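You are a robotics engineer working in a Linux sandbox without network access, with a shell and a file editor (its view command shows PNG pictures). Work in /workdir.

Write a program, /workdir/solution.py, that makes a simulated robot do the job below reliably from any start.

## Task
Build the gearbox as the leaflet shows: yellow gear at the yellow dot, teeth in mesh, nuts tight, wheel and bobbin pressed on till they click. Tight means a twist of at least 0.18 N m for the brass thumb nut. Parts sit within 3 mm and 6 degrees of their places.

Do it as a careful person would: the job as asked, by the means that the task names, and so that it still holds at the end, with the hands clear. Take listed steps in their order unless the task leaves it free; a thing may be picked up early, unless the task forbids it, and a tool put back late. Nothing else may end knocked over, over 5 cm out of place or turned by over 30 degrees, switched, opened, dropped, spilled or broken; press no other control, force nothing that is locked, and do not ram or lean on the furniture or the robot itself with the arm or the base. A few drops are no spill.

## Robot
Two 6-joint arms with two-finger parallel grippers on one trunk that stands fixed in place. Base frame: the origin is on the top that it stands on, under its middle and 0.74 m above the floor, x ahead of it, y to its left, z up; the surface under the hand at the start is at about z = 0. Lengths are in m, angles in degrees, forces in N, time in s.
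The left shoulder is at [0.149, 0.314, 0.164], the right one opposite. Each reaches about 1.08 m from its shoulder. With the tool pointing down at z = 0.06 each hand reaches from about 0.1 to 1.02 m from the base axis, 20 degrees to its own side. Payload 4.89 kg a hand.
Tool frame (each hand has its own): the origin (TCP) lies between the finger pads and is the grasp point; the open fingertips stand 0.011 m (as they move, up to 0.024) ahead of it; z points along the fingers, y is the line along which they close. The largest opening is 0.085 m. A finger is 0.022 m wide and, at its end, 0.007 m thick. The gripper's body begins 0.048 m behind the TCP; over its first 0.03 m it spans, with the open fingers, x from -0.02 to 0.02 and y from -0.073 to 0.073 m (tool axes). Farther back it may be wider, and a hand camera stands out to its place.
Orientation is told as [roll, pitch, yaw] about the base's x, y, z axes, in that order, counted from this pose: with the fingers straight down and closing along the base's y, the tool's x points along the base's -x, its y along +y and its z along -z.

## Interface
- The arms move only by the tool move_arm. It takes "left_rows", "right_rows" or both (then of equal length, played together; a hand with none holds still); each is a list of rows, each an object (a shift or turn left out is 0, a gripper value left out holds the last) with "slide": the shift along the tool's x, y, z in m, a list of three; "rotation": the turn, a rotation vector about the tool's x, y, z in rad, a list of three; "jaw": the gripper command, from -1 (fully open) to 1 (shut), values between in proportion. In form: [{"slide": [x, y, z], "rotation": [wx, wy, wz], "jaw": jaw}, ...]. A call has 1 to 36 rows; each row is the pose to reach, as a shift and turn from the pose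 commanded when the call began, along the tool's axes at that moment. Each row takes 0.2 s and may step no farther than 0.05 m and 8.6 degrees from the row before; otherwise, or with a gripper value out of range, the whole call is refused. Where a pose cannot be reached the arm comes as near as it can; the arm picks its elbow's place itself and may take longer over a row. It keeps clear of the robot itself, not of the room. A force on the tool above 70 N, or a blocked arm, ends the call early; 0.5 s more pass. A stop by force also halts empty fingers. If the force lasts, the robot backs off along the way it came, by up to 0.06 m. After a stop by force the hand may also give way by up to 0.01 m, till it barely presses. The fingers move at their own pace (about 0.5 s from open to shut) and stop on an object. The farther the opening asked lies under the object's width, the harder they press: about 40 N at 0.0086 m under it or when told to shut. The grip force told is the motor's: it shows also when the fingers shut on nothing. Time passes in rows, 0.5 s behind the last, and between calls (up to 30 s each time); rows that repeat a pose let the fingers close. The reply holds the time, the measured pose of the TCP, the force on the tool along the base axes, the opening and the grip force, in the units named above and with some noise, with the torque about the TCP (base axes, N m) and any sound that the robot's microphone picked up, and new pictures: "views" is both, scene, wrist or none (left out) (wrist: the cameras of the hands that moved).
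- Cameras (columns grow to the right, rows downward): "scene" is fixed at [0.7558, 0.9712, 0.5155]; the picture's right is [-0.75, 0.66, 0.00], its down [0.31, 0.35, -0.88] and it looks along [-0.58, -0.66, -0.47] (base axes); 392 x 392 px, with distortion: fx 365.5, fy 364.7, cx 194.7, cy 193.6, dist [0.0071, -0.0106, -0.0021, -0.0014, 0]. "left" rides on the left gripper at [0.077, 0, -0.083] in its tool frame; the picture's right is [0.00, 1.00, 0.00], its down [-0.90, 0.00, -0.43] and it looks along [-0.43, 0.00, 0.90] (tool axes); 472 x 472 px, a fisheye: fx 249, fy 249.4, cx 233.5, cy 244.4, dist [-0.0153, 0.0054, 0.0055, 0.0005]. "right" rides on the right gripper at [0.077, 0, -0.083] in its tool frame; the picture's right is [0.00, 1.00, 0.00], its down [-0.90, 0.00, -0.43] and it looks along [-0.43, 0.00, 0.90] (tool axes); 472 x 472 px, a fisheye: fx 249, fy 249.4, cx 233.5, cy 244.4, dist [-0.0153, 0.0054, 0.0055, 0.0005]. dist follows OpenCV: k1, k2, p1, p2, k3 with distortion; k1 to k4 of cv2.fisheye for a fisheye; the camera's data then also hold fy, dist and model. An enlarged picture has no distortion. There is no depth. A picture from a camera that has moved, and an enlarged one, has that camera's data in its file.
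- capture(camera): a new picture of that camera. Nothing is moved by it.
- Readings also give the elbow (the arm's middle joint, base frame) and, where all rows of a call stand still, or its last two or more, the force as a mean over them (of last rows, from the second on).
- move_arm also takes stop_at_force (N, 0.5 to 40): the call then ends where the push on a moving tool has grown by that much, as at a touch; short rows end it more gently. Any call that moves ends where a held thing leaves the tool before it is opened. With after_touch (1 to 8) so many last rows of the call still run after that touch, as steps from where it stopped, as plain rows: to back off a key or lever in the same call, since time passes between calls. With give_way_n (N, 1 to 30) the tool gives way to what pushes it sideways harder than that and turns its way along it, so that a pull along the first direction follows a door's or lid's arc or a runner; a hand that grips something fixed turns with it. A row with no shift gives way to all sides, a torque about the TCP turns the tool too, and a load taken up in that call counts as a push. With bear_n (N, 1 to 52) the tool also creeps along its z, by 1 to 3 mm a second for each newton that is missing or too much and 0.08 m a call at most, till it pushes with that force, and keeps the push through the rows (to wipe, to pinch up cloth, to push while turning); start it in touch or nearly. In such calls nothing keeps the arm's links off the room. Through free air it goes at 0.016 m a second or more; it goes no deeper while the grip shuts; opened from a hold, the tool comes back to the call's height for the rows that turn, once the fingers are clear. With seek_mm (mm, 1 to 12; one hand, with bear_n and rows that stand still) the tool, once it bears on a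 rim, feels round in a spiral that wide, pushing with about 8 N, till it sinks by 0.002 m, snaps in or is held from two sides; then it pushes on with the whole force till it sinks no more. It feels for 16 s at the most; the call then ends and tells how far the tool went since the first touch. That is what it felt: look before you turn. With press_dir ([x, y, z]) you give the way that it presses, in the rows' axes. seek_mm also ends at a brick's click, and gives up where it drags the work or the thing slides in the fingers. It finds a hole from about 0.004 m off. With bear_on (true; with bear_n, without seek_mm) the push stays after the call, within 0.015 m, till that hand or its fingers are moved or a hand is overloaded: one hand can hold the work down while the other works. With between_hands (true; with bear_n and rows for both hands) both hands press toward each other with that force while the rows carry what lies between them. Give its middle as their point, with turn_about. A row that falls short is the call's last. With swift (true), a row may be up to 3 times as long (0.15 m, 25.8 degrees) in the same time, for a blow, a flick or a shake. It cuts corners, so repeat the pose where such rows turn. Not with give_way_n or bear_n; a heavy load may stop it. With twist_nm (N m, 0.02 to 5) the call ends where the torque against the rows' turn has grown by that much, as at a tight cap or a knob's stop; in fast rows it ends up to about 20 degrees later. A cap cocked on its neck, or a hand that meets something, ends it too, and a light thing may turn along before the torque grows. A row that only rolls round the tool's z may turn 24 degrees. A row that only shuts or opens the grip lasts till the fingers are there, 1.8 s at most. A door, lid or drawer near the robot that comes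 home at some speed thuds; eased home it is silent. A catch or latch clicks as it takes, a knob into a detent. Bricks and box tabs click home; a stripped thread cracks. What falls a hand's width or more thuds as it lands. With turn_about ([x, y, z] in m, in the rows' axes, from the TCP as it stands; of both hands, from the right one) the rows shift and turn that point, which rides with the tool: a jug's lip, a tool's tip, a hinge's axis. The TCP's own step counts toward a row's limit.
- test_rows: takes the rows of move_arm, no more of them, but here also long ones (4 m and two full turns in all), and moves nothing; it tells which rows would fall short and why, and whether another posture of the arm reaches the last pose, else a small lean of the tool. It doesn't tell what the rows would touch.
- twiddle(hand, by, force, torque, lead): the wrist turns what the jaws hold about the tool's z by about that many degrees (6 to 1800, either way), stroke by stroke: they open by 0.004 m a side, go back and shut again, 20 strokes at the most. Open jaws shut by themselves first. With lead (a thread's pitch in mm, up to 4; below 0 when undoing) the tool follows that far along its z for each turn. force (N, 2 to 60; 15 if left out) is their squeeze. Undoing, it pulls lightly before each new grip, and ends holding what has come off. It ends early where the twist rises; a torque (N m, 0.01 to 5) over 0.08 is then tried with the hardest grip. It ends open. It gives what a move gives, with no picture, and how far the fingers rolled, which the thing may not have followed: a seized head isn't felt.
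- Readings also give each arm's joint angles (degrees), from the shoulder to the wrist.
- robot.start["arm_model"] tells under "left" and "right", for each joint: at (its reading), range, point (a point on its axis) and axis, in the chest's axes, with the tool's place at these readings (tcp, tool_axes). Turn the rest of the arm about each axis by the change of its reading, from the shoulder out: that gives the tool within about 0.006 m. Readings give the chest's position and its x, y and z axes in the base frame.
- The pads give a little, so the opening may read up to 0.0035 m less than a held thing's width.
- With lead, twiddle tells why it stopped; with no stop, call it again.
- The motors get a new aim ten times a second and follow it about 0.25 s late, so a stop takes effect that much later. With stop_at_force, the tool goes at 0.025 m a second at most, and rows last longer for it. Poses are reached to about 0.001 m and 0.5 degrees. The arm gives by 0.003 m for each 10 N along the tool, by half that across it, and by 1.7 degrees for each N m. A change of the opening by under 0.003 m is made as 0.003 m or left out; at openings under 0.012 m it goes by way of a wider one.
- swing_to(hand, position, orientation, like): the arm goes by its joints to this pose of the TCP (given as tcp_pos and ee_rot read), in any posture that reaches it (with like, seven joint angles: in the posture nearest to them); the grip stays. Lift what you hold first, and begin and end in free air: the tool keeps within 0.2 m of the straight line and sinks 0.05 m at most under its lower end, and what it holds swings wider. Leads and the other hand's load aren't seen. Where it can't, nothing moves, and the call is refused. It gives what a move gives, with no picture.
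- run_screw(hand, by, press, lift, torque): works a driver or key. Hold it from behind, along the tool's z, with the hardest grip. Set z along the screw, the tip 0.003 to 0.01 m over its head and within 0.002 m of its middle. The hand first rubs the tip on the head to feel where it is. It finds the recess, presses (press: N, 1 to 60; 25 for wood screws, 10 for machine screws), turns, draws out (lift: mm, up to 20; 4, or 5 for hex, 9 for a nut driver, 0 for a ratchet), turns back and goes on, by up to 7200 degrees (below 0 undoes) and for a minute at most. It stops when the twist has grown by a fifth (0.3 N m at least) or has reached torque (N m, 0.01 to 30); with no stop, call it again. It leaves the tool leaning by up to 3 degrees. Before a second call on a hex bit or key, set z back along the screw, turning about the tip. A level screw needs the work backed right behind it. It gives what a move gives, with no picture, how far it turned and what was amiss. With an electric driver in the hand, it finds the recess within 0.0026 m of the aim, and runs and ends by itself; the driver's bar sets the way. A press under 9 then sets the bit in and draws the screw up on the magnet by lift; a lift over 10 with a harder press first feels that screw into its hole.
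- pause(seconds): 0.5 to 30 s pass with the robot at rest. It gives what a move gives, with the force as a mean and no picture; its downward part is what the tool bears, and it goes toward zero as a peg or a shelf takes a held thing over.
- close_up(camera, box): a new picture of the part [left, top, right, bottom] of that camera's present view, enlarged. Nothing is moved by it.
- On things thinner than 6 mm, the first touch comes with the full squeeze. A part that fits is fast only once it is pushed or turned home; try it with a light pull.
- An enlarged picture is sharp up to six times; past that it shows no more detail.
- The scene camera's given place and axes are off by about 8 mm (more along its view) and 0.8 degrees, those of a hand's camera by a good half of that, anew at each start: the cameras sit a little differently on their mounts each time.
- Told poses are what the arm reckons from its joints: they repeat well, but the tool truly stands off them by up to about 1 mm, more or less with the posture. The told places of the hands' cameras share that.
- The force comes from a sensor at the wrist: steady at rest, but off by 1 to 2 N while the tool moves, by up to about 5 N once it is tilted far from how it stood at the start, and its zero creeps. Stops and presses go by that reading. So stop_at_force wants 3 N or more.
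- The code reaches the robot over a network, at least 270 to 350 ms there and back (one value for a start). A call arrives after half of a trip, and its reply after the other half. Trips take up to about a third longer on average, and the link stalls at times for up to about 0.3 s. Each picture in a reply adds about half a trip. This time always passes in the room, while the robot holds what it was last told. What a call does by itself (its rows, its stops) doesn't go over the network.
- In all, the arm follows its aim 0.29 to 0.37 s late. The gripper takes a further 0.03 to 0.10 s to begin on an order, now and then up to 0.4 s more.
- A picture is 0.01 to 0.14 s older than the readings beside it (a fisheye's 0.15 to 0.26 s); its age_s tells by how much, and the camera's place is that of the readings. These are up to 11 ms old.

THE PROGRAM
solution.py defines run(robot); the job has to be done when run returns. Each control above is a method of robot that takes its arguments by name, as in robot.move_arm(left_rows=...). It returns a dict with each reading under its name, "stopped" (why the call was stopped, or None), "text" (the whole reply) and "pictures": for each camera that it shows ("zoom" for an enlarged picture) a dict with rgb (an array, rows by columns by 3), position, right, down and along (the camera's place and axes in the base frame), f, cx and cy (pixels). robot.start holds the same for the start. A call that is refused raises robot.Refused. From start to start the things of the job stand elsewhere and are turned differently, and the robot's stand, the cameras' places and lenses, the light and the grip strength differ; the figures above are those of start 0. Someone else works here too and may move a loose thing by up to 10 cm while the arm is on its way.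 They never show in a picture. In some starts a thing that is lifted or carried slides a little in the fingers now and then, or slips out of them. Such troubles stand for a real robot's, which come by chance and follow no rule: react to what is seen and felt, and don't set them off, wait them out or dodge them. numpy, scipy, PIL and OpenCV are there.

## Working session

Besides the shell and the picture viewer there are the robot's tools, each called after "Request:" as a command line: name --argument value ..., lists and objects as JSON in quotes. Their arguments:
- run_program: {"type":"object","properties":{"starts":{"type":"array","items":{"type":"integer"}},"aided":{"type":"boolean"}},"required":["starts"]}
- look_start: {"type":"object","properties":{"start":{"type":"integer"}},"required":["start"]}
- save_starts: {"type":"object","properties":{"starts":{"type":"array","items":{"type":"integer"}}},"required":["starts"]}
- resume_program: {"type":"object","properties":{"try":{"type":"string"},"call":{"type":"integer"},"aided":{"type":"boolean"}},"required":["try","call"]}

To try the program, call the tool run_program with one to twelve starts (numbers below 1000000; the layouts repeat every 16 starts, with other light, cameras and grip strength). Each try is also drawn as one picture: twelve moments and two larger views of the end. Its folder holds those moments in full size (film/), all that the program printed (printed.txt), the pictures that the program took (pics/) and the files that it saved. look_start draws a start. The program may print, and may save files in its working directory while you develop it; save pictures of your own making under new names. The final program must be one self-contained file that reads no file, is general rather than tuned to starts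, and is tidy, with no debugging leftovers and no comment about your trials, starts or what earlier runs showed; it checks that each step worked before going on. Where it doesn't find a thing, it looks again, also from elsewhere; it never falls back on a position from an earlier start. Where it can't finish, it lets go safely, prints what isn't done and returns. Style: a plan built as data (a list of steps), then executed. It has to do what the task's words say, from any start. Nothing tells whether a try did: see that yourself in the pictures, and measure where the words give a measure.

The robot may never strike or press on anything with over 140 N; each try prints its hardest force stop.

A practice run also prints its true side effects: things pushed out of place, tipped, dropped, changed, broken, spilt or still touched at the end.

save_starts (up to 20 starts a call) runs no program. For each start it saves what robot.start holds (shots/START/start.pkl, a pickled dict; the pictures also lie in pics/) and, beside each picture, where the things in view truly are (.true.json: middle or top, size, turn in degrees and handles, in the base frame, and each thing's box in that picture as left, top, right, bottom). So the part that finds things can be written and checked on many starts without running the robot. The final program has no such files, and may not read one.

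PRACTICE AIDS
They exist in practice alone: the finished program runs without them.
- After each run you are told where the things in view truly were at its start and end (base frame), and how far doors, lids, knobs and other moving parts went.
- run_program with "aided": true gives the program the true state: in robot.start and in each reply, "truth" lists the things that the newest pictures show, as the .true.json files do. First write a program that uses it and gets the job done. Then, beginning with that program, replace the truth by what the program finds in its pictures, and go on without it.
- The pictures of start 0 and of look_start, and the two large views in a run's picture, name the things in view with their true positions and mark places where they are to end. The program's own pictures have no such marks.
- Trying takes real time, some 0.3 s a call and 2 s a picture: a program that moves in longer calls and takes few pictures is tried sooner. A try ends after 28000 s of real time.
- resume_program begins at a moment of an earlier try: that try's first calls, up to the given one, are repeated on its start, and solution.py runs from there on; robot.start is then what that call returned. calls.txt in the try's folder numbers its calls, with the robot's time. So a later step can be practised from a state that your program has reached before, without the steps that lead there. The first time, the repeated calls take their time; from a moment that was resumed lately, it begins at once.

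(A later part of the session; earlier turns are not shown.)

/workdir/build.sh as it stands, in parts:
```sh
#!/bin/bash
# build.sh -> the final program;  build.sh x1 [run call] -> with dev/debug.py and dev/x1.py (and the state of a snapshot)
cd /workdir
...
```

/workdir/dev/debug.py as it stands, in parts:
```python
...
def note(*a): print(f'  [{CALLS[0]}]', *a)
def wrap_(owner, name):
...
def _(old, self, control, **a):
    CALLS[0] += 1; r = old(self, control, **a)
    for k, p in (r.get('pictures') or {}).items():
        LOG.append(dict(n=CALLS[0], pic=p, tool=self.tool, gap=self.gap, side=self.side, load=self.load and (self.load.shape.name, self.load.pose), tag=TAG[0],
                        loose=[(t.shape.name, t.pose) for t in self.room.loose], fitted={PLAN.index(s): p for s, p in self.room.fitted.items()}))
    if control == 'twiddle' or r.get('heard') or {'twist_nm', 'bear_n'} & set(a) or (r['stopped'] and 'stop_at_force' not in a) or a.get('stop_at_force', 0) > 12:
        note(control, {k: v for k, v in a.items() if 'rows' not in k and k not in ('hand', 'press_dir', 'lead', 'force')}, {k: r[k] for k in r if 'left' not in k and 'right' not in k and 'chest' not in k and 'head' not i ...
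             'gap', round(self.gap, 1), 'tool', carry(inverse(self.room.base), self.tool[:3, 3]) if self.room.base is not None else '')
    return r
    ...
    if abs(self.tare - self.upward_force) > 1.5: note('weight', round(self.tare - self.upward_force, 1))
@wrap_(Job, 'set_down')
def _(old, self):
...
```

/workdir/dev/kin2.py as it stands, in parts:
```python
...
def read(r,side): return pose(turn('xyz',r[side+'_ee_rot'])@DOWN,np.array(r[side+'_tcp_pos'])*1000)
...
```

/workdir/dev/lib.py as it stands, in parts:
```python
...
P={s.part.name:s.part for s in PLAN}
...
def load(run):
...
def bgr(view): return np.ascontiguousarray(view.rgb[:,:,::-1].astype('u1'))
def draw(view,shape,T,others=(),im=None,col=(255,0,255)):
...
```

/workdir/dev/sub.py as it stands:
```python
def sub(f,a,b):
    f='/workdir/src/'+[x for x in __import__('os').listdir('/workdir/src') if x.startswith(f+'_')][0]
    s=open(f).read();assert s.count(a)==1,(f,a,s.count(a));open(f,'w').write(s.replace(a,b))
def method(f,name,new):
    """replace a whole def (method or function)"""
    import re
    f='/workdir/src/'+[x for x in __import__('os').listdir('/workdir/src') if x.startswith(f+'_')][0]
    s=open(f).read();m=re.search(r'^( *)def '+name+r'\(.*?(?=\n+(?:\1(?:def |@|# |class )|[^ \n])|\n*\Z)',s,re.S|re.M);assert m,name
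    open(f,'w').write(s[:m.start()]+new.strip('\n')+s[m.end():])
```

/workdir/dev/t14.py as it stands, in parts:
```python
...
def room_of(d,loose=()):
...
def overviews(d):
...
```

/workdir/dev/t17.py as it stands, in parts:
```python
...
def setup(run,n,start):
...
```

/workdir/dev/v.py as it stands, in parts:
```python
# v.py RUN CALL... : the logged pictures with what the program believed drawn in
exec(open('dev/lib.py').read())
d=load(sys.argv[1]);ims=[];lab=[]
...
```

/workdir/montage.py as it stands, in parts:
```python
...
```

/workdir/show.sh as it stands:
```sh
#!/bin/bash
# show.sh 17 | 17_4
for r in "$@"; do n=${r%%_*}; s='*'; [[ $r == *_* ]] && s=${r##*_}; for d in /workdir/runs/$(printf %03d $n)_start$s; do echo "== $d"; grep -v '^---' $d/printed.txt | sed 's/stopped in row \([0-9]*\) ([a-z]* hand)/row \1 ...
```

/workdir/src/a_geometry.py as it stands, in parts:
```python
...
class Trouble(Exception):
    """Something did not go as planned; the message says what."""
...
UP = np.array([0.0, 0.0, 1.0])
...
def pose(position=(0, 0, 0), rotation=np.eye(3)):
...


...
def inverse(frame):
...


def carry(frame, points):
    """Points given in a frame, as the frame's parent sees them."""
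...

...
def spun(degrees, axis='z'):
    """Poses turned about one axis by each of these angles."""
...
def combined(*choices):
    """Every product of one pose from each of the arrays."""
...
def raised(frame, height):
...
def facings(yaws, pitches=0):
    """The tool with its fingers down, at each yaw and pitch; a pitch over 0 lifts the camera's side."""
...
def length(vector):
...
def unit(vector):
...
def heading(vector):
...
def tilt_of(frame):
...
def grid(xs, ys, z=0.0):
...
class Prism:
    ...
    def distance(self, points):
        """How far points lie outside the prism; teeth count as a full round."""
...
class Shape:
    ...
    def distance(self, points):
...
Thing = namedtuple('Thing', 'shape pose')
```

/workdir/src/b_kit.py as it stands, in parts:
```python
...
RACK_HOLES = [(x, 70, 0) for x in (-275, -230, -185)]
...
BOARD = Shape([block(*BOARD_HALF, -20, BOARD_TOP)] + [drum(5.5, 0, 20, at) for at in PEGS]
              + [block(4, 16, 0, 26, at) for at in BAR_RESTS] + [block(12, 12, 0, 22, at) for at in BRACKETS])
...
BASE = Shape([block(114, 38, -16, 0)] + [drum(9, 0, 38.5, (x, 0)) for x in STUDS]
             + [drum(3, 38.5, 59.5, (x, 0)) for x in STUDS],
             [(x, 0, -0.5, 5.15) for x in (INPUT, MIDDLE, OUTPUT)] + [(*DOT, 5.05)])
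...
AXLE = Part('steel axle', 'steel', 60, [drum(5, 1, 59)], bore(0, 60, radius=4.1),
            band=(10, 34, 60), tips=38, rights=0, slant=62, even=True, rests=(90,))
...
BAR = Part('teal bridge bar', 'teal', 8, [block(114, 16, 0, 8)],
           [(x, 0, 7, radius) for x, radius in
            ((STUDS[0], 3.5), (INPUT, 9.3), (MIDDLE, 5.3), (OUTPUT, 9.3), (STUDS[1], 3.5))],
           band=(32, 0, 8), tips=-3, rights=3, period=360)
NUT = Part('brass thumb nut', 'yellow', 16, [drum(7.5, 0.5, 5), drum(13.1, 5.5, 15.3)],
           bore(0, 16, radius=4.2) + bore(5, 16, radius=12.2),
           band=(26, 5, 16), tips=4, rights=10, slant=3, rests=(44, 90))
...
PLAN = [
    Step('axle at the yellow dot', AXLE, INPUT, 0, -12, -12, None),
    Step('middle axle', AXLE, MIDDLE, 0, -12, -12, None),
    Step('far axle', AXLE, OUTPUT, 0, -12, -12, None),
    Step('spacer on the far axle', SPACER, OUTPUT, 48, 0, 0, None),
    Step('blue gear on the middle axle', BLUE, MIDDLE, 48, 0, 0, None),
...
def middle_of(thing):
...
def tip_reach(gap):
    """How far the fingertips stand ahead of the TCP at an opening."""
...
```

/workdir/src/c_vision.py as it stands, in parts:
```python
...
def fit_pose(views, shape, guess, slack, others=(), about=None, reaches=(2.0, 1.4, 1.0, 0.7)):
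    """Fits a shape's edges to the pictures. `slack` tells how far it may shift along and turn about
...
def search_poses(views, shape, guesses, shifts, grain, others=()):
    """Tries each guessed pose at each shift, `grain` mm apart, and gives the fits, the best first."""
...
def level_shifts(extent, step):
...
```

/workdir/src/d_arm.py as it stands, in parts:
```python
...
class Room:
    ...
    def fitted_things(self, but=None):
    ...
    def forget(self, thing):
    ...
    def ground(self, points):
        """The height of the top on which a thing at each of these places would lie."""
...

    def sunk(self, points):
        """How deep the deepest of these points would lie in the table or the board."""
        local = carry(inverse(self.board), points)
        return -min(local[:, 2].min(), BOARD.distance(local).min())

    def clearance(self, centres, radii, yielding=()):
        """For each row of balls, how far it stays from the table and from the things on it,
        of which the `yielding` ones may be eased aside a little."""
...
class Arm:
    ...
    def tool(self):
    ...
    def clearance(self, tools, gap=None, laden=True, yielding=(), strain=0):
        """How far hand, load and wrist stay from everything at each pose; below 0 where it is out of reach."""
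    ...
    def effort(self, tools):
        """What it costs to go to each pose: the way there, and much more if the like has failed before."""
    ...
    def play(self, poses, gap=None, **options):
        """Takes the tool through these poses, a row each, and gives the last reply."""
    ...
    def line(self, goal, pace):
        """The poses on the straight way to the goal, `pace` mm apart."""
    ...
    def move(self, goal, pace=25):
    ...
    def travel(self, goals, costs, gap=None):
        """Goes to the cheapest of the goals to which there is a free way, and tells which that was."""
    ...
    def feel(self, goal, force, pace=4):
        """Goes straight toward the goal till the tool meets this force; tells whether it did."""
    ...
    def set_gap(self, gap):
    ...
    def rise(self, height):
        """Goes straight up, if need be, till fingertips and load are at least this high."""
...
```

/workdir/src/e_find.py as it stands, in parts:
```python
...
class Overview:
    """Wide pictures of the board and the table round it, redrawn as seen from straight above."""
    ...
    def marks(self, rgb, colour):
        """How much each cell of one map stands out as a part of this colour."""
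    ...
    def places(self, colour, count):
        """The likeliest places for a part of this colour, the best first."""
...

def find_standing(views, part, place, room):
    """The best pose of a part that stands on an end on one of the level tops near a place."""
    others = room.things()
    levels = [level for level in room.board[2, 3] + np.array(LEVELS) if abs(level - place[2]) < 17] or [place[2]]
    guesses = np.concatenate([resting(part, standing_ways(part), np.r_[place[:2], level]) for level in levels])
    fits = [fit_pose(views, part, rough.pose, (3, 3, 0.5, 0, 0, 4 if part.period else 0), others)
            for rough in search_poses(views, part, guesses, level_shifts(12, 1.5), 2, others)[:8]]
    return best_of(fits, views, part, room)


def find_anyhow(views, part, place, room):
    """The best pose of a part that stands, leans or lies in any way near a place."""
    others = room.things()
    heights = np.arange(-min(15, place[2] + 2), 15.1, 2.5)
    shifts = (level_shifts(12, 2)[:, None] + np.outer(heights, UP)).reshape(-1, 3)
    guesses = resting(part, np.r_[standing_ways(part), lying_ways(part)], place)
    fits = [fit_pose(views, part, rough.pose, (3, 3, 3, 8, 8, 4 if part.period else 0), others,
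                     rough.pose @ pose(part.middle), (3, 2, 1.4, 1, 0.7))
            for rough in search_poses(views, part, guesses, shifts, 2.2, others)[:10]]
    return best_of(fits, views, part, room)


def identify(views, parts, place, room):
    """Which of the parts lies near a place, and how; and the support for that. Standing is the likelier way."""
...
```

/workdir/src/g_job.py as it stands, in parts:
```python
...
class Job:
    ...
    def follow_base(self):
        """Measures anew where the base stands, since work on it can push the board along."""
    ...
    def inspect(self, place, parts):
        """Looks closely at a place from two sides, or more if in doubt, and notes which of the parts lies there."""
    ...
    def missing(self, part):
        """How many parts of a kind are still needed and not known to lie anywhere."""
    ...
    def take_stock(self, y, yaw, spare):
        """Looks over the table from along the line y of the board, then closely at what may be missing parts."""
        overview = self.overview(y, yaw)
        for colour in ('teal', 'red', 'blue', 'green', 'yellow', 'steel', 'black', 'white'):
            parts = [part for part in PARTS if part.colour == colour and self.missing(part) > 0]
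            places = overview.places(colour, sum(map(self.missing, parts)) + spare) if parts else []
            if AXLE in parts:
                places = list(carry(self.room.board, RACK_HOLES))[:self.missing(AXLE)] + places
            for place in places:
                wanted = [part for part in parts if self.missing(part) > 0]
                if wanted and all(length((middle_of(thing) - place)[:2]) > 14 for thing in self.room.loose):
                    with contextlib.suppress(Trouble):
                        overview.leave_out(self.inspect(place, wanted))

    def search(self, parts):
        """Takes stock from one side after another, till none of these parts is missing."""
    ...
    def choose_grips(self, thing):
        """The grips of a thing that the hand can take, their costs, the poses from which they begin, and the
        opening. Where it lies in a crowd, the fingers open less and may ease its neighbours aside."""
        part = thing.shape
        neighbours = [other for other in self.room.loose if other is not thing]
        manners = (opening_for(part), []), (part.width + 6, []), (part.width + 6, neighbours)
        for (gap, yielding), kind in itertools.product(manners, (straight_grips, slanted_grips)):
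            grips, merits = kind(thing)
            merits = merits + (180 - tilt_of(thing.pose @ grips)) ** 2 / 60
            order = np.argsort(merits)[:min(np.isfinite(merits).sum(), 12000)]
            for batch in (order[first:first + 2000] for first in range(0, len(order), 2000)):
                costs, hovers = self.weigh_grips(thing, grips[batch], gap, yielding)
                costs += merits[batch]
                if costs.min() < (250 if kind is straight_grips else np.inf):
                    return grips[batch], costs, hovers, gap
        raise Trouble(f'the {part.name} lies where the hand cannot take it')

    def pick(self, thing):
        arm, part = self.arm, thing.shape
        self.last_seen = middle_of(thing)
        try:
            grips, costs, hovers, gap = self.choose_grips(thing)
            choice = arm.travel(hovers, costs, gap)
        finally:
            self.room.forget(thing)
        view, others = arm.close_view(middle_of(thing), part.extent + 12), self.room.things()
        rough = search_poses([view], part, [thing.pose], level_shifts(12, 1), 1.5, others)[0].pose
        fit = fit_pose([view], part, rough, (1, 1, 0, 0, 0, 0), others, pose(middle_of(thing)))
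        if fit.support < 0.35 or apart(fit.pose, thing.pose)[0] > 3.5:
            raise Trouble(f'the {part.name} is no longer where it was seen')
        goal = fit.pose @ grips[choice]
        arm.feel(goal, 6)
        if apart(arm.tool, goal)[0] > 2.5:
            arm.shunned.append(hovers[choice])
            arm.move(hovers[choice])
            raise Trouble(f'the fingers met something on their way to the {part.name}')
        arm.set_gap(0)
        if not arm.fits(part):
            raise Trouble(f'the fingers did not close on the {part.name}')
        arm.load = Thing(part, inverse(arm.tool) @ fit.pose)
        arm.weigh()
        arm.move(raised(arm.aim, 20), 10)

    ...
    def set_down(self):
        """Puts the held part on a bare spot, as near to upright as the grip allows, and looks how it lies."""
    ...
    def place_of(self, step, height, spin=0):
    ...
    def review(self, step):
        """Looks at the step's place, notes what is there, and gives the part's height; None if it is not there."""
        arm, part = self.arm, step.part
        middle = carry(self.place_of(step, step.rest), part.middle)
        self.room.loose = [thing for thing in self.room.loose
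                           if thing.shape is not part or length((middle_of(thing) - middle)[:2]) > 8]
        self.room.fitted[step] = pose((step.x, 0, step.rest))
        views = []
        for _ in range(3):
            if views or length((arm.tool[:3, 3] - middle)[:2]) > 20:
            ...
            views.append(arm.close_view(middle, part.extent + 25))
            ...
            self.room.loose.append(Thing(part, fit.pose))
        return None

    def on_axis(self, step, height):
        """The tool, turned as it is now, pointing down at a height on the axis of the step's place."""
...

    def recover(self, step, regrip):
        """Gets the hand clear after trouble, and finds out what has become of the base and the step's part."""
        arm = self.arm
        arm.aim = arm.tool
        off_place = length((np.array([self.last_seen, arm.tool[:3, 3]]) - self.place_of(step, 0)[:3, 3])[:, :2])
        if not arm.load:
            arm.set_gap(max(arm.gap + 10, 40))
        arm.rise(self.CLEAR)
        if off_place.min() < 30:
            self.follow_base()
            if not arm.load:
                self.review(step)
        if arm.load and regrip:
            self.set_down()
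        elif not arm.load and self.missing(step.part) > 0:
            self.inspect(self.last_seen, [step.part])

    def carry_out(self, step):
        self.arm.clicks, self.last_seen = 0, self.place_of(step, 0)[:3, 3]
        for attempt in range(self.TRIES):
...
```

```bash
cd /workdir && python3 - <<'E'
import re
s=open('dev/debug.py').read()
s=s.replace("('time', 'text', 'pictures', 'arm_model')","('time', 'text', 'pictures', 'arm_model', 'truth')")
open('dev/debug.py','w').write(s)
E
for r in 23_4 23_8; do ./show.sh $r | sed -n '/snap/,$p' | grep -E "DROP|inspect|picked.*slant [1-9]|: the |: no |: there|overview|set down" | cut -c1-130; echo; done; ./show.sh 23_19 | sed -n '/^far nut tight (/,$p' | grep -v move_arm | cut -c1-140 | head -40
```

```text
 [123] picked white spacer slant 5 tool 5 middle [-3. 0.5 21.8] gap 17.6
 [138] DROP blue double gear [ 414. -301.9 122.4] row 5 of 10
blue gear on the middle axle: the blue double gear slipped out of the fingers
 [146] inspect [ 487. -323.] blue double gear -> [0.0, 0.0]
 [146] overview (20, 90)
 [160] inspect [ 427. -334.] blue double gear -> blue double gear [ 427.1 -333.9 26.6] tilt 0 [0.6]
 [181] DROP large red gear [ 467.3 -452.7 109.6] row 2 of 10
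red gear in mesh on the far axle: the large red gear slipped out of the fingers
 [190] inspect [ 468. -453.] large red gear -> large red gear [ 466.9 -453. 37.7] tilt 0 [0.63]
 [211] DROP small yellow gear [ 165. -138.6 90.7] row 1 of 9
yellow gear in mesh at the yellow dot: the small yellow gear slipped out of the fingers
 [220] inspect [ 166. -138.] small yellow gear -> small yellow gear [ 164.7 -138.5 43.6] tilt 0 [0.66]
 [239] picked white spacer slant 100 tool 8 middle [-0.5 0.5 22.4] gap 17.9
 [239] set down
 [248] inspect [ -75. -174.] white spacer -> white spacer [ -78.1 -177.5 5.5] tilt 0 [0.8]
 [269] DROP teal bridge bar [ 342. -208.9 74.2] row 1 of 7
bridge bar on the posts: the teal bridge bar slipped out of the fingers
 [278] inspect [ 342. -208.] teal bridge bar -> teal bridge bar [ 341.4 -208.9 30.1] tilt 0 [0.75]
 [299] DROP brass thumb nut [ 350.3 -415.2 118.1] row 4 of 12
nut tight at the yellow dot: the brass thumb nut slipped out of the fingers
 [308] inspect [ 354. -454.] brass thumb nut -> [0.0, 0.11]
 [308] overview (20, 90)
 [322] inspect [ 351. -414.] brass thumb nut -> brass thumb nut [ 350.3 -415.1 21.7] tilt 0 [0.71]
 [345] move_arm {'twist_nm': 0.23399999999999999} {'stopped': 'row 4: the torque grew by the amount asked', 'truth': [{'name': 'st
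 [360] picked brass thumb nut slant 95 tool 5 middle [-2.3 -0.1 21. ] gap 25.9
 [360] set down
 [370] inspect [ 292. -541.] brass thumb nut -> brass thumb nut [ 293.1 -542.3 10.7] tilt 44 [0.35, 0.75]
 [394] move_arm {'twist_nm': 0.23399999999999999} {'stopped': 'row 4: the torque grew by the amount asked', 'truth': [{'name': 'st

 [151] picked white spacer slant 10 tool 10 middle [ 5.9 -0.4 21.9] gap 18.0
blue gear on the middle axle: the blue double gear slipped out of the fingers
 [170] inspect [ 463. -350.] blue double gear -> blue double gear [ 463.4 -349.9 27. ] tilt 0 [0.67]
 [178] DROP blue double gear [ 366.4 -304.6 121.8] row 6 of 10
blue gear on the middle axle: the blue double gear slipped out of the fingers
 [186] inspect [ 463. -350.] blue double gear -> [0.0, 0.0]
 [186] overview (20, 90)
 [200] inspect [ 370. -302.] blue double gear -> blue double gear [ 370.7 -300.8 36.3] tilt 18 [0.31, 0.63]
 [234] DROP small yellow gear [ 201.2 -180.8 139.6] row 5 of 9
yellow gear in mesh at the yellow dot: the small yellow gear slipped out of the fingers
 [242] inspect [ 166. -138.] small yellow gear -> small yellow gear [ 159.4 -144.9 27.3] tilt 100 [0.12, 0.54]
yellow gear in mesh at the yellow dot: the small yellow gear slipped out of the fingers
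 [254] inspect [ 159. -145.] small yellow gear -> small yellow gear [ 154.2 -140.4 26.3] tilt 101 [0.13, 0.54]
yellow gear in mesh at the yellow dot: the small yellow gear slipped out of the fingers
 [266] inspect [ 154. -140.] small yellow gear -> small yellow gear [ 151.6 -135.6 25.6] tilt 99 [0.0, 0.52]
 [272] picked small yellow gear slant 85 tool 14 middle [10.4 0.5 20.7] gap 18.0
 [272] set down
 [282] inspect [ 303. -528.] small yellow gear -> small yellow gear [ 290.8 -534.7 29.9] tilt 0 [0.77]
 [327] picked brass thumb nut slant 10 tool 10 middle [ 6.4 -0. 19.9] gap 25.6
 [327] set down
 [337] inspect [ 293. -541.] brass thumb nut -> brass thumb nut [ 293. -540.6 7.9] tilt 0 [0.78]
 [360] move_arm {'twist_nm': 0.23399999999999999} {'stopped': 'row 4: the torque grew by the amount asked', 'truth': [{'name': 'st
 [377] DROP brass thumb nut [ 397.8 -498. 93.9] row 2 of 8
far nut tight: the brass thumb nut slipped out of the fingers
 [386] inspect [ 397. -499.] brass thumb nut -> brass thumb nut [ 398.3 -497.8 22.6] tilt 0 [0.84]
 [409] move_arm {'twist_nm': 0.23399999999999999} {'stopped': 'row 3: the torque grew by the amount asked', 'truth': [{'name': 'st

far nut tight (snap 430, t 1176)
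 [436] weight 1.7
 [437] picked brass thumb nut slant 65 tool 3 middle [-8.3 -0. 19.7] gap 26.0
 [437] set down
 [439] DROP brass thumb nut [ 320.9 -454. 97.4] row 3 of 15
far nut tight: the brass thumb nut slipped out of the fingers
 [448] inspect [ 321. -455.] brass thumb nut -> [0.0, 0.0]
 [448] overview (20, 90)
 [462] inspect [ 106. -322.] brass thumb nut -> [0.33, 0.35]
 [466] inspect [ 242. -236.] brass thumb nut -> brass thumb nut [ 236.8 -246.9 68.8] tilt 41 [0.32, 0.58]
far nut tight: the brass thumb nut is no longer where it was seen
 [478] inspect [ 237. -247.] brass thumb nut -> brass thumb nut [ 234.5 -245.7 72.6] tilt 134 [0.33, 0.5, 0.27, 0.44, 0.24, 0.47]
far nut tight: the brass thumb nut lies where the hand cannot take it
 [483] inspect [ 235. -246.] brass thumb nut -> brass thumb nut [ 226.4 -254.1 72.2] tilt 62 [0.29, 0.63]
far nut tight: the brass thumb nut lies where the hand cannot take it
 [492] inspect [ 226. -254.] brass thumb nut -> [0.29, 0.4, 0.32, 0.41, 0.27, 0.43]
 [492] overview (20, 90)
 [506] inspect [ 106. -323.] brass thumb nut -> brass thumb nut [ 109.6 -317.6 11.4] tilt 91 [0.31, 0.7]
far nut tight: the brass thumb nut lies where the hand cannot take it
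 [512] inspect [ 110. -318.] brass thumb nut -> brass thumb nut [ 109.6 -317.3 12.4] tilt 90 [0.34, 0.61]
far nut tight: the brass thumb nut lies where the hand cannot take it
 [518] inspect [ 110. -317.] brass thumb nut -> brass thumb nut [ 108.4 -318.1 11.5] tilt 84 [0.31, 0.58]
far nut tight: the brass thumb nut lies where the hand cannot take it
 [526] inspect [ 108. -318.] brass thumb nut -> brass thumb nut [ 109.8 -317. 14.2] tilt 90 [0.31, 0.4, 0.34, 0.63]
far nut tight: the brass thumb nut lies where the hand cannot take it
Stopped: gave up after 8 tries
Not done: far nut tight, bobbin clicked onto the red gear, hand wheel clicked onto the yellow gear
```

```bash
cd /workdir && python3 - <<'E'
import re,glob
for r in ('021_start54','021_start61','021_start62','022_start67','022_start69','022_start76','023_start2'):
    L=open(f'runs/{r}/printed.txt').read().split('\n');C={int(l.split()[0]):l.strip() for l in open(f'runs/{r}/calls.txt') if l.split() and l.split()[0].isdigit()}
    for i,l in enumerate(L):
        if 'slipped' in l:
            nxt=next(int(re.search(r'\[(\d+)\]',x).group(1)) for x in L[i:] if re.search(r'\[(\d+)\]',x))
            n=max(k for k in C if k<nxt-3 and 'close_up' in C[k])
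            print(r,l[:60],'|',L[i-1][:110]);print('    ',[C[k].replace(' s move_arm','').replace(' s close_up',' pic') for k in range(n,n+9)])
E
./show.sh 23_2 | grep -E -A1 "DROP|left the" | cut -c1-160
```

```text
021_start54 nut tight at the yellow dot: the brass thumb nut slipped out | nut tight at the yellow dot (snap 230, t 531)
     ['232 539.2 pic', '233 542.3', '234 543.7', '235 545.6', '236 547.4', '237 548.8', '238 551.2', '239 552.9', '240 553.3 pic']
021_start61 far nut tight: the brass thumb nut slipped out of the finger |   [272] set down
     ['268 699.5 pic', '269 702.5', '270 703.8', '271 705.5', '272 707.1', '273 713.1', '274 714.4', '275 716.9', '276 720.4']
021_start62 yellow gear in mesh at the yellow dot: the small yellow gear | yellow gear in mesh at the yellow dot (snap 179, t 386)
     ['181 389.3 pic', '182 392.7', '183 394.1', '184 395.8', '185 397.6', '186 399.2', '187 401.1', '188 402.7', '189 403.0 pic']
022_start67 middle axle: the steel axle slipped out of the fingers | middle axle (snap 91, t 214)
     ['93 217.4 pic', '94 220.6', '95 222.0', '96 223.7', '97 225.3', '98 226.8', '99 228.6', '100 230.3', '101 230.6 pic']
022_start69 bridge bar on the posts: the teal bridge bar slipped out of  | bridge bar on the posts (snap 185, t 421)
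     ['187 424.2 pic', '188 427.1', '189 429.1', '190 431.0', '191 432.6', '192 434.2', '193 436.4', '194 438.1', '195 438.4 pic']
022_start69 nut tight at the yellow dot: the brass thumb nut slipped out |   [216] set down
     ['212 484.3 pic', '213 487.3', '214 488.7', '215 490.5', '216 492.3', '217 498.4', '218 500.2', '219 501.6', '220 504.2']
022_start76 blue gear on the middle axle: the blue double gear slipped o |   [205] picked blue double gear slant 0 tool 0 middle [ 1.   0.4 22.9] gap 33.5
     ['201 636.6 pic', '202 639.5', '203 641.5', '204 643.2', '205 644.8', '206 646.7', '207 648.0', '208 649.7', '209 650.0 pic']
023_start2 axle at the yellow dot: the steel axle slipped out of the fi |   [85] DROP steel axle [147.5 -14.4 114.1] row 2 of 13
     ['79 223.6 pic', '80 226.9', '81 228.3', '82 230.1', '83 232.0', '84 233.5', '85 234.9', '86 236.3', '87 238.2']
023_start2 middle axle: the steel axle slipped out of the fingers |   [114] DROP steel axle [ 257.9 -172.5  114.5] row 5 of 11
     ['108 274.6 pic', '109 277.9', '110 279.3', '111 281.1', '112 282.9', '113 285.0', '114 286.4', '115 288.0', '116 289.8']
 [85] DROP steel axle [147.5 -14.4 114.1] row 2 of 13
axle at the yellow dot: the steel axle slipped out of the fingers
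--
 [114] DROP steel axle [ 257.9 -172.5 114.5] row 5 of 11
middle axle: the steel axle slipped out of the fingers
```

```bash
cd /workdir && rm -f pics/a.png && cat > dev/t38.py <<'E'
exec(open('dev/t14.py').read().split("if __name__")[0])
def full_room(d,e):
    r=room_of(d,e['loose']);r.fitted={PLAN[i]:T for i,T in e['fitted'].items()};return r
if __name__=='__main__':
  rows=[];run,colour=sys.argv[1:3]
  d=load(run);print([o[0]['n'] for o in overviews(d)])
  for k in sys.argv[3:]:
    es=overviews(d)[int(k)]
    room=full_room(d,es[0])
    o=Overview([e['view'] for e in es],room)
    bl=lambda i:cv2.GaussianBlur(i.astype('f4'),(0,0),3)
    W=sum(o.weights)+1e-3
    best=np.argmax(o.weights,0)
    avg=np.take_along_axis(np.array(o.maps),best[None,...,None],0)[0]*(W>0.01)[...,None]
    s=sum(bl(o.marks(r,colour)*w) for r,w in zip(o.maps,o.weights))/(sum(bl(w) for w in o.weights)+.2)
    print(run,[np.round(p[:2]) for p in o.places(colour,6)])
    im=np.hstack([np.clip(avg,0,255)[::-1,:,::-1].astype('u1')[30:260,60:460],cv2.cvtColor(np.clip(s*1000,0,255).astype('u1')[::-1],cv2.COLOR_GRAY2BGR)[30:260,60:460]])
    rows.append(cv2.resize(im,None,fx=1.6,fy=1.6))
  cv2.imwrite('pics/a.png',np.vstack(rows))
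E
python3 dev/t38.py 23_2 steel 4 5 6
```

```text
[17, 125, 143, 181, 233, 256, 289, 339, 362, 396, 445, 470, 508]
23_2 [array([  45., -196.]), array([ 369., -165.]), array([  21., -214.]), array([ 141., -191.]), array([ 474., -271.]), array([ 249., -155.])]
23_2 [array([ 160., -352.]), array([  62., -195.]), array([  94., -229.]), array([ 193., -342.]), array([ 314., -371.]), array([ -35., -431.])]
23_2 [array([ 259., -419.]), array([ 297., -311.]), array([ 152., -315.]), array([ 215., -199.]), array([211., -80.]), array([ 208., -260.])]
```

View /workdir/pics/a.png

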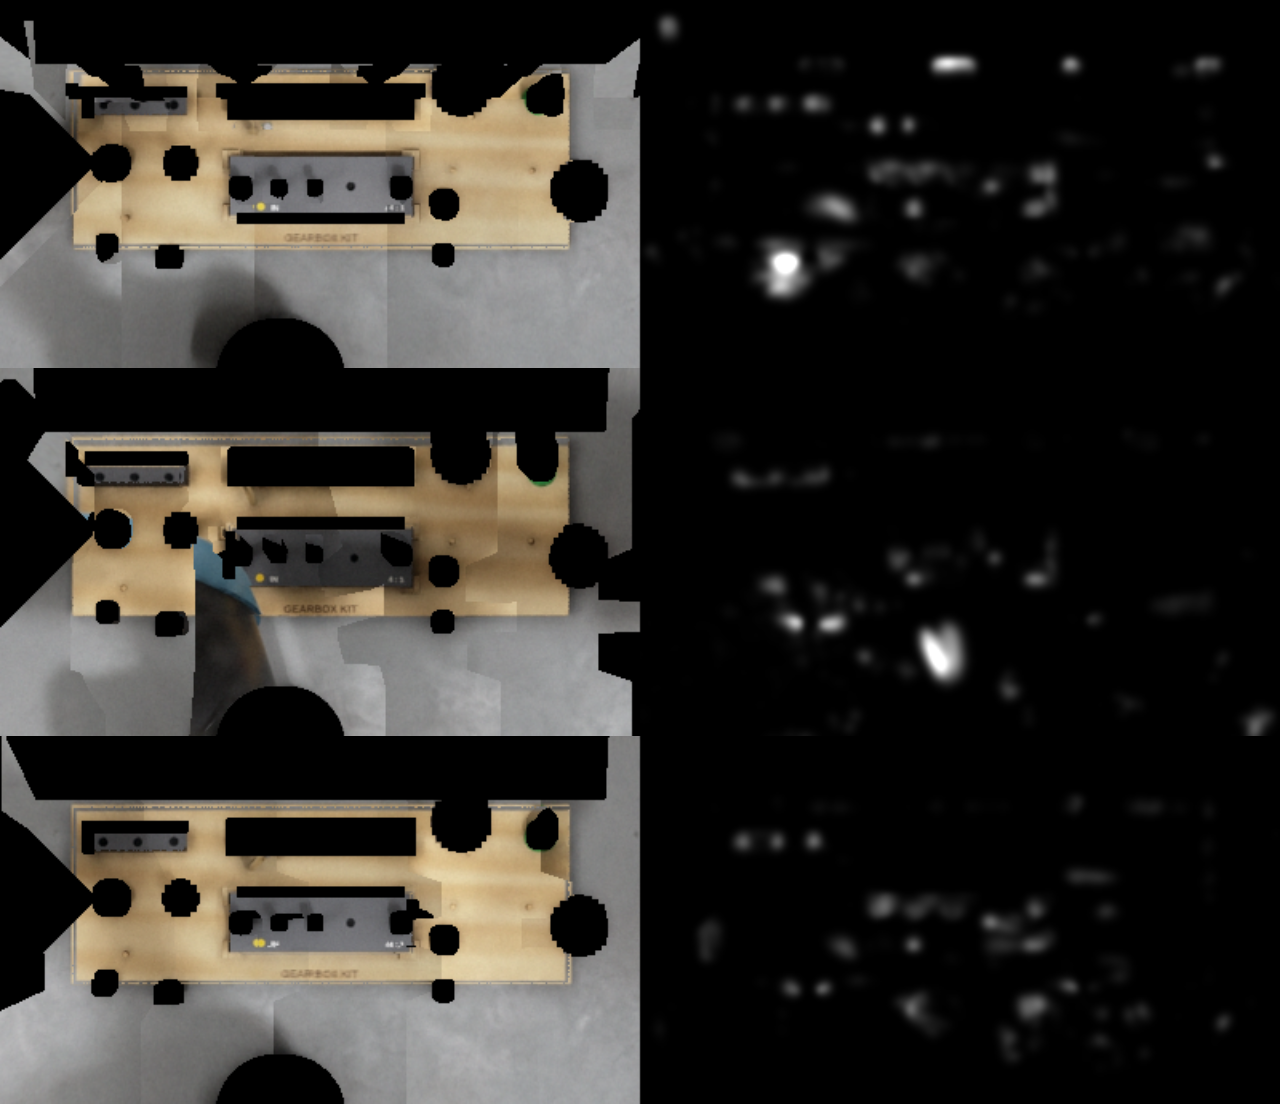

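```bash
cd /workdir && rm -f pics/a.png && cat dev/v.py; cat > dev/t39.py <<'E'
exec(open('dev/lib.py').read())
ims=[]
for run,calls in (('23_13',(284,286,291,340,346)),('23_8',(242,244,256,268))):
    d=load(run)
    for n in calls:
        e=min(d['log'],key=lambda e:abs(e['n']-n));im=bgr(e['view'])
        if e['load']: draw(e['view'],P[e['load'][0]],e['tool']@e['load'][1],im=im)
        cv2.putText(im,f"{run} {e['n']}",(5,20),0,.7,(0,0,255),2);ims.append(cv2.resize(im,(400,400)))
        print(e['n'],[(t['centre'],t['yaw'],t['tilt']) for t in e['truth'] if ('bar' if run=='23_13' else 'yellow') in t['name']])
    del d
cv2.imwrite('pics/a.png',np.vstack([np.hstack(ims[i:i+3]) for i in range(0,9,3)]))
E
python3 dev/t39.py; sed -n 243,252p runs/023_start8/calls.txt; ./show.sh 23_8 | grep -E "^ \[2[3-7].\]" | cut -c1-140
```

```text
# v.py RUN CALL... : the logged pictures with what the program believed drawn in
exec(open('dev/lib.py').read())
d=load(sys.argv[1]);ims=[];lab=[]
for e in d['log']:
    if str(e['n']) in sys.argv[2:]:
        v=e['view'];T=[Thing(BASE,d['base'])]+[Thing(PLAN[i].part,d['base']@p) for i,p in e['fitted'].items()]+[Thing(P[n],p) for n,p in e['loose']]
        if e['load']:T.append(Thing(P[e['load'][0]],e['tool']@e['load'][1]))
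        if isinstance(e['tag'],tuple) and e['tag'][0]=='review':
            s=PLAN[e['tag'][1]];T.append(Thing(s.part,d['base']@pose((s.x,0,s.seat))))
        im=bgr(v)
        for t in T:
            if v.sees(carry(t.pose,t.shape.points)).any(): draw(v,t.shape,t.pose,[x for x in T if x is not t],im)
        ims.append(im);lab.append(e['n'])
montage(ims,'pics/a.png',min(len(ims),3),420,lab)
284 [([0.337, 0.25, 0.018], -135.0, 0)]
286 [([0.337, 0.25, 0.018], -135.0, 0)]
291 [([0.337, 0.25, 0.018], -135.0, 0)]
340 [([0.337, 0.25, 0.018], -135.0, 0)]
346 [([0.254, 0.268, 0.107], -135.0, 0)]
242 [([0.16, -0.145, 0.027], -160.0, 100)]
244 [([0.16, -0.145, 0.027], -160.0, 100)]
256 [([0.155, -0.141, 0.027], -161.0, 100)]
268 [([0.152, -0.137, 0.027], -159.0, 100)]
243 585.2 s move_arm
244 585.5 s close_up
245 588.6 s move_arm
246 589.9 s move_arm
247 591.7 s move_arm
248 593.3 s move_arm
249 594.9 s move_arm
250 597.2 s move_arm
251 599.5 s move_arm
252 599.8 s close_up
 [232] picked small yellow gear slant 0 tool 0 middle [ 0. -0.4 29.8] gap 17.2
 [234] DROP small yellow gear [ 201.2 -180.8 139.6] row 5 of 9
 [242] inspect [ 166. -138.] small yellow gear -> small yellow gear [ 159.4 -144.9 27.3] tilt 100 [0.12, 0.54]
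 [254] inspect [ 159. -145.] small yellow gear -> small yellow gear [ 154.2 -140.4 26.3] tilt 101 [0.13, 0.54]
 [266] inspect [ 154. -140.] small yellow gear -> small yellow gear [ 151.6 -135.6 25.6] tilt 99 [0.0, 0.52]
 [272] picked small yellow gear slant 85 tool 14 middle [10.4 0.5 20.7] gap 18.0
 [272] set down
 [275] in hand: tool 60 lean 13 shift [ 0.5 0.9 25. ] turn [ 0.3 -12. 3.4] [0.35, 0.39, 0.61]
```

View /workdir/pics/a.png

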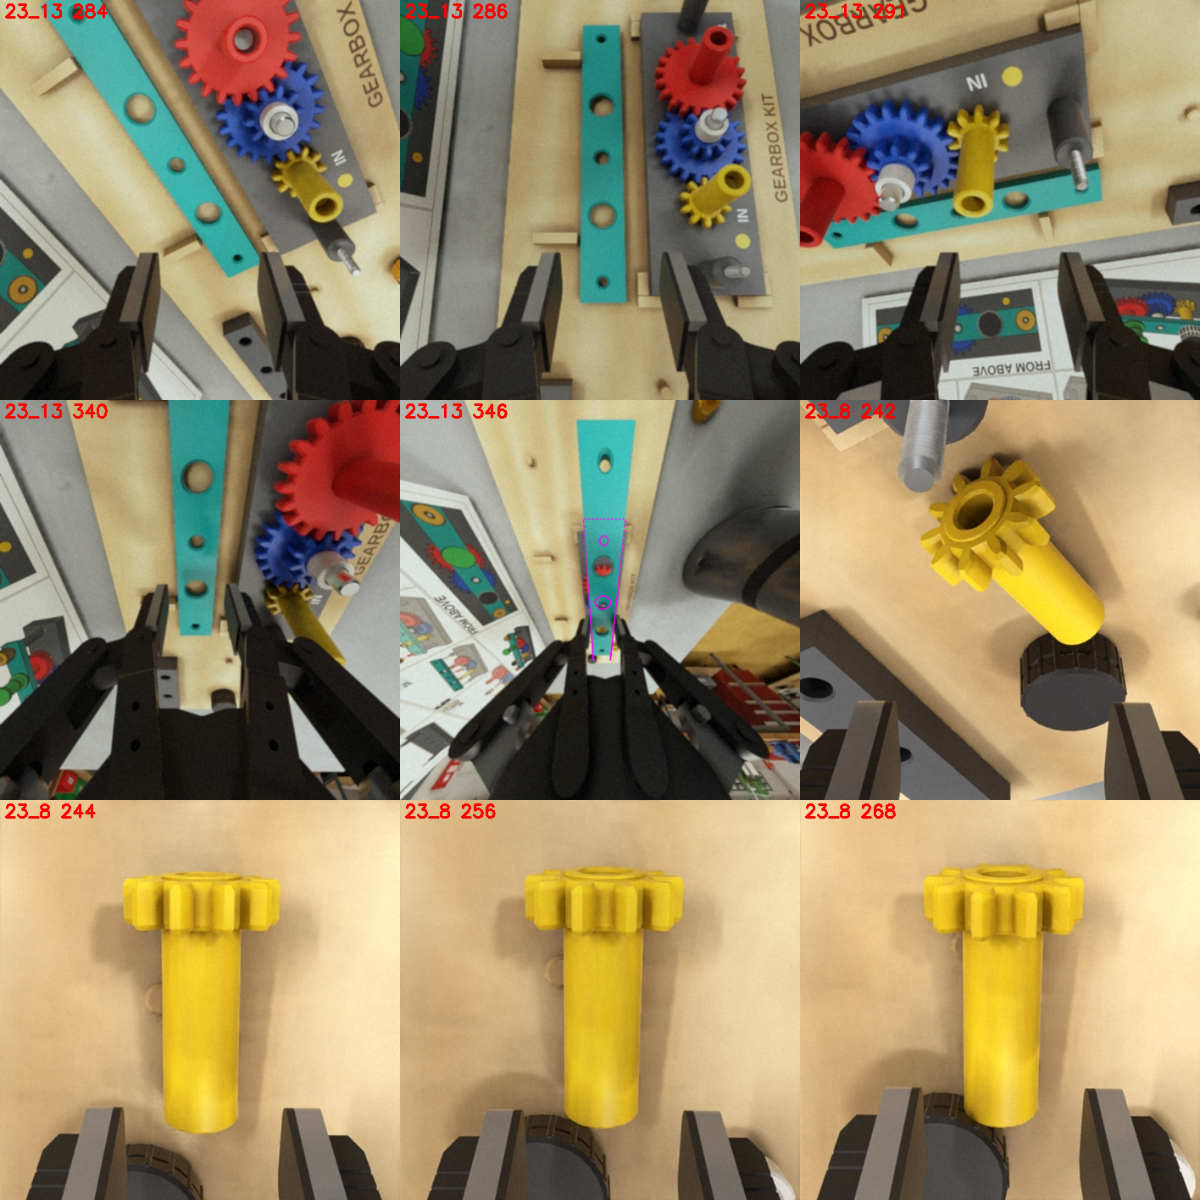

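```bash
cd /workdir && python3 - <<'E'
exec(open('/workdir/dev/sub.py').read())
method('d','sunk','''
    def sunk(self, points):
        """How deep the deepest of these points would lie in the table, the board or the gearbox."""
        solids = [Thing(BOARD, self.board), Thing(BASE, self.base)] + self.fitted_things()
        gaps = [shape.distance(carry(inverse(frame), points)) for shape, frame in solids]
        return -np.min([points[:, 2] - self.board[2, 3], *gaps])
''')
sub('e','''def find_standing(views, part, place, room):''','''def rough_poses(views, part, guesses, shifts, grain, others):
    """The most promising of these poses at these shifts. The bar may also lie far along its length from them."""
    roughs = search_poses(views, part, guesses, shifts, grain, others)[:10]
    if part is BAR:
        guesses = combined(roughs[0].pose, pose(grid(np.arange(-100, 101, 10), 0)), spun([0, 180]), spun([-1, 0, 1]))
        roughs += search_poses(views, part, guesses, level_shifts(6, 1.5), grain, others)[:3]
    return [rough.pose for rough in roughs]


def find_standing(views, part, place, room):''')
sub('e','''    fits = [fit_pose(views, part, rough.pose, (3, 3, 0.5, 0, 0, 4 if part.period else 0), others)
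            for rough in search_poses(views, part, guesses, level_shifts(12, 1.5), 2, others)[:8]]
''','''    fits = [fit_pose(views, part, rough, (3, 3, 0.5, 0, 0, 4 if part.period else 0), others)
            for rough in rough_poses(views, part, guesses, level_shifts(12, 1.5), 2, others)]
''')
sub('e','''    fits = [fit_pose(views, part, rough.pose, (3, 3, 3, 8, 8, 4 if part.period else 0), others,
                     rough.pose @ pose(part.middle), (3, 2, 1.4, 1, 0.7))
            for rough in search_poses(views, part, guesses, shifts, 2.2, others)[:10]]
''','''    fits = [fit_pose(views, part, rough, (3, 3, 3, 8, 8, 4 if part.period else 0), others,
                     rough @ pose(part.middle), (3, 2, 1.4, 1, 0.7))
            for rough in rough_poses(views, part, guesses, shifts, 2.2, others)]
''')
sub('g','''list(carry(self.room.board, RACK_HOLES))[:self.missing(AXLE)] + places''','''list(carry(self.room.board, RACK_HOLES)) + places''')
method('g','recover','''
    def recover(self, step, regrip):
        """Gets the hand clear after trouble, and finds out what has become of the base and the step's part."""
        arm = self.arm
        arm.aim = arm.tool
        places = np.array([self.last_seen, carry(arm.tool, tip_reach(arm.gap) * UP)])
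        if not arm.load:
            arm.set_gap(max(arm.gap + 10, 40))
        arm.rise(self.CLEAR)
        if length((places - self.place_of(step, 0)[:3, 3])[:, :2]).min() < 30:
            self.follow_base()
            if not arm.load:
                self.review(step)
        if arm.load and regrip:
            self.set_down()
        for place in places:
            if not arm.load and self.missing(step.part) > 0:
                self.inspect(place, [step.part])
''')
sub('g','''        raise Trouble(f'the {part.name} lies where the hand cannot take it')

    def pick(self, thing):''','''        self.drag_out(thing)
        raise Trouble(f'the {part.name} lay where the hand could not take it')

    def drag_out(self, thing):
        """Drags a thing away from what stands round it, with the shut fingertips on its top."""
        arm, middle = self.arm, middle_of(thing)
        self.room.forget(thing)
        spokes = level_shifts(80, 8)
        away = pose(-30 * unit(spokes[self.room.clearance(middle + spokes[:, None], 0) < 0].sum(0)))
        top = np.r_[middle[:2], carry(thing.pose, thing.shape.vertices)[:, 2].max()]
        tools = pose(top) @ facings(np.arange(0, 360, 15), np.arange(0, 61, 10)) @ pose((7, 0, -tip_reach(0)))
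        hovers = raised(tools, 15)
        free = np.min([arm.clearance(way, 0) for way in (hovers, tools, away @ tools)], 0)
        arm.set_gap(0)
        arm.travel(hovers, np.where(free > 1, 300 / np.maximum(free, 1) + arm.effort(hovers), np.inf))
        if arm.feel(raised(arm.aim, middle[2] - top[2] - 15), 4):
            start = arm.aim
            arm.play(arm.line(away @ start, 3), stop_at_force=15)
            self.last_seen = middle + arm.tool[:3, 3] - start[:3, 3]
        arm.move(raised(arm.aim, 15 + top[2] - middle[2]), 10)

    def pick(self, thing):''')
E
cat dev/t17.py dev/t22.py | head -70
```

```text
exec(open('dev/fake.py').read().split("if __name__")[0])
exec(open('dev/lib.py').read())
def setup(run,n,start):
    d=load(run);e=[e for e in d['log'] if e['n']<=n][-1]
    f=Fake(start);job=Job(f);arm=job.arm=[a for a in job.arms if a.side==d['side']][0];room=job.room;room.base=d['base'];room.board=d['board'];arm.camera.mount=d['mount']
    room.loose=[Thing(P[n],p) for n,p in e['loose']];room.fitted={PLAN[i]:p for i,p in e['fitted'].items()}
    T=e['tool'];f.r[arm.side+'_tcp_pos']=list(T[:3,3]/1000);f.r[arm.side+'_ee_rot']=list(Rotation.from_matrix(T[:3,:3]@FINGERS_DOWN).as_euler('xyz',degrees=True));arm.reading.update(f.r);arm.aim=arm.tool
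    return job,d
def report(job,th):
    t=time.time();part=th.shape
    try:
        g,costs,h,gap=job.choose_grips(th);i=costs.argmin();L=inverse(g[i]);cs,fl=ways_down(part,L[None]);w=cs[0].argmin()
        print(part.name,'tilt',round(tilt_of(th.pose)),'gap',gap,np.isfinite(costs).sum(),round(costs[i]),'slant',round(180-tilt_of(g[i])),'tool',round(180-tilt_of(h[i])),carry(L,part.middle),'down',PITCHES[w],cs[0,w].round(),fl[0,w].round(1),'free',job.arm.clearance((th.pose@g[i])[None],gap).round(1),round(time.time()-t,1))
    except Trouble as e:print(e)
if __name__=='__main__':
  for a in (('17_4',187,4),('17_13',127,13),('17_2',90,2)):
    job,d=setup(*a);print(a)
    for th in job.room.loose:report(job,th)
# re-identify logged inspections:  t22.py NAMEPART [runs]
exec(open('dev/t14.py').read().split("if __name__")[0])
def groups(d):
    g=[]
    for e in d['log']:
        if isinstance(e['tag'],tuple) and e['tag'][0]=='inspect':
            if g and g[-1][0]['tag'] is e['tag'] or g and np.allclose(g[-1][0]['tag'][1],e['tag'][1]) and e['n']-g[-1][-1]['n']<5:g[-1].append(e)
            else:g.append([e])
    return g
RUNS='17_13 17_2 17_4 18_18 18_20 18_24 19_19 19_25 19_26 19_30 19_36 19_45'.split()
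if __name__=='__main__':
  for run in sys.argv[2:] or RUNS:
    d=load(run);out=[];seen=[]
    for g in groups(d):
        t=g[0]['tag']
        if len(g)<2 or not any(sys.argv[1] in n for n in t[2]):continue
        room=room_of(d,g[0]['loose']);room.fitted={PLAN[i]:p for i,p in g[0]['fitted'].items()}
        if sum(length(p-t[1][:2])<30 for p in seen)>1:continue
        seen.append(t[1][:2]);place=np.array([*t[1][:2],room.ground(t[1])])
        th,s=identify([e['view'] for e in g[:2]],[P[n] for n in t[2]],place,room)
        out.append(f"{g[1]['n']}:"+(f"{th.shape.name.split()[-1]} z{middle_of(th)[2]:.1f} t{tilt_of(th.pose):.0f} {s:.2f}" if s>0.38 else f'-{s:.2f}'))
    print(run,' | '.join(out),flush=True)
```

```bash
cd /workdir && python3 - <<'E'
exec(open('/workdir/dev/sub.py').read())
sub('g','''        self.drag_out(thing)
        raise Trouble(f'the {part.name} lay where the hand could not take it')

    def drag_out''','''        return None

    def drag_out''')
sub('g','''        try:
            grips, costs, hovers, gap = self.choose_grips(thing)
            choice = arm.travel(hovers, costs, gap)
''','''        choices = self.choose_grips(thing)
        if not choices:
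            self.drag_out(thing)
            raise Trouble(f'the {part.name} lay where the hand could not take it')
        grips, costs, hovers, gap = choices
        try:
            choice = arm.travel(hovers, costs, gap)
''')
s=open('dev/debug.py').read()
s=s.replace("@wrap_(Job, 'set_down')","""@wrap_(Job, 'drag_out')
def _(old, self, thing):
    note('drag out', thing.shape.name, middle_of(thing)); old(self, thing); note('dragged to', self.last_seen, 'tool', round(180 - tilt_of(self.arm.tool)))
@wrap_(Job, 'set_down')""")
open('dev/debug.py','w').write(s)
E
cat dev/fake.py | head -50; cat > dev/t40.py <<'E'
exec(open('dev/t17.py').read().split("if __name__")[0])
for run,n,st,name,T in (('23_19',506,3,'brass thumb nut',None),('23_25',281,13,'teal bridge bar',None)):
    job,d=setup(run,n,st);e=[e for e in d['log'] if e['n']==n][0];e0=[x for x in d['log'] if x['n']==n-2][0]
    place=np.array([*e['tag'][1][:2],job.room.ground(e['tag'][1])])
    th,s=identify([e0['view'],e['view']],[P[name]],place,job.room);print(middle_of(th),tilt_of(th.pose),s)
    job.room.loose.append(th);t=time.time();print(job.choose_grips(th) is None,time.time()-t)
    job.last_seen=middle_of(th)
    job.arm.feel=lambda g,f,pace=4:(job.arm.move(raised(job.arm.aim,-15)),True)[1]
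    job.drag_out(th);print(job.last_seen,180-tilt_of(job.arm.tool),job.arm.tool[:3,2])
    th2=Thing(th.shape,pose((job.last_seen-middle_of(th))*[1,1,0]*(1 if 'nut' in name else .25))@th.pose);job.room.loose.append(th2);print('after',job.choose_grips(th2) is not None)
    del d
d=load('23_13');job,d=setup('23_13',282,13)
for ns in ((280,282),(284,286),(289,291)):
    es=[min(d['log'],key=lambda e:abs(e['n']-n)) for n in ns];pl=es[0]['tag'][1];t=time.time()
    th,s=identify([e['view'] for e in es],[BAR],np.array([*pl[:2],job.room.ground(pl)]),job.room);print(pl,middle_of(th),heading(th.pose[:3,0]),s,time.time()-t)
del d
job,d=setup('23_19',464,3)
for ns in ((464,466),(481,483)):
    es=[min(d['log'],key=lambda e:abs(e['n']-n)) for n in ns];pl=es[0]['tag'][1];t=time.time()
    th,s=identify([e['view'] for e in es],[NUT],np.array([*pl[:2],job.room.ground(pl)]),job.room);print(pl,th and middle_of(th),s,time.time()-t)
E
python3 dev/t40.py
```

```text
# a kinematic stand-in for the robot, to catch plain errors offline
import pickle,sys
src=open('/workdir/solution.py').read();exec(src)
class Fake:
    class Refused(Exception):pass
    def __init__(s,n):
        s.start=pickle.load(open(f'/workdir/shots/{n}/start.pkl','rb'));s.r=dict(s.start);s.r['pictures']={};s.rows=0
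    def move_arm(s,**k):
        side='left' if 'left_rows' in k else 'right';rows=k[side+'_rows'];assert 1<=len(rows)<=36
        T0=pose(1000*np.array(s.r[side+'_tcp_pos']),turn('xyz',s.r[side+'_ee_rot'])@FINGERS_DOWN);P=T0
        for r in rows:
            T=T0@nudge(np.r_[np.array(r['slide'])*1000,np.degrees(r['rotation'])]);d,a=apart(P,T);assert d<50 and a<8.6,(d,a);P=T;s.rows+=1
            if 'jaw' in r:s.r[side+'_finger_gap']=.0425*(1-r['jaw'])
        s.r[side+'_tcp_pos']=list(T[:3,3]/1000);s.r[side+'_ee_rot']=list(Rotation.from_matrix(T[:3,:3]@FINGERS_DOWN).as_euler('xyz',degrees=True));s.r['stopped']=None
        return dict(s.r)
if __name__=='__main__':
  for n in (8,13):
    f=Fake(n);job=Job(f);t=time.time();job.find_kit();print(job.arm.side,f.rows,time.time()-t)
    g=job.room.base
    for yaw, pitch, distance in ((0, 0, 250), (0, 25, 330), (90, 12, 250), (180, 0, 250), (180, 25, 220)):
        job.arm.look_from(g[:3,3],distance,heading(g[:3,0])+yaw,pitch);print(carry(inverse(g),job.arm.tool[:3,3]),job.arm.polar(job.arm.tool),f.rows,round(time.time()-t,1))
    for x in (-320, -160, 0, 160, 320):
        job.arm.look_from(carry(job.room.board, (x, -50, 0)), 290, heading(job.room.board[:3, 1]), 25);print(carry(inverse(g),job.arm.tool[:3,3]),job.arm.polar(job.arm.tool),f.rows,round(time.time()-t,1))Traceback (most recent call last):
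  File "/workdir/dev/t40.py", line 1, in <module>
    exec(open('dev/t17.py').read().split("if __name__")[0])
    ~~~~^^^^^^^^^^^^^^^^^^^^^^^^^^^^^^^^^^^^^^^^^^^^^^^^^^^
  File "<string>", line 1
    exec(open('dev/fake.py').read().split("
                                          ^
SyntaxError: unterminated string literal (detected at line 1)
```

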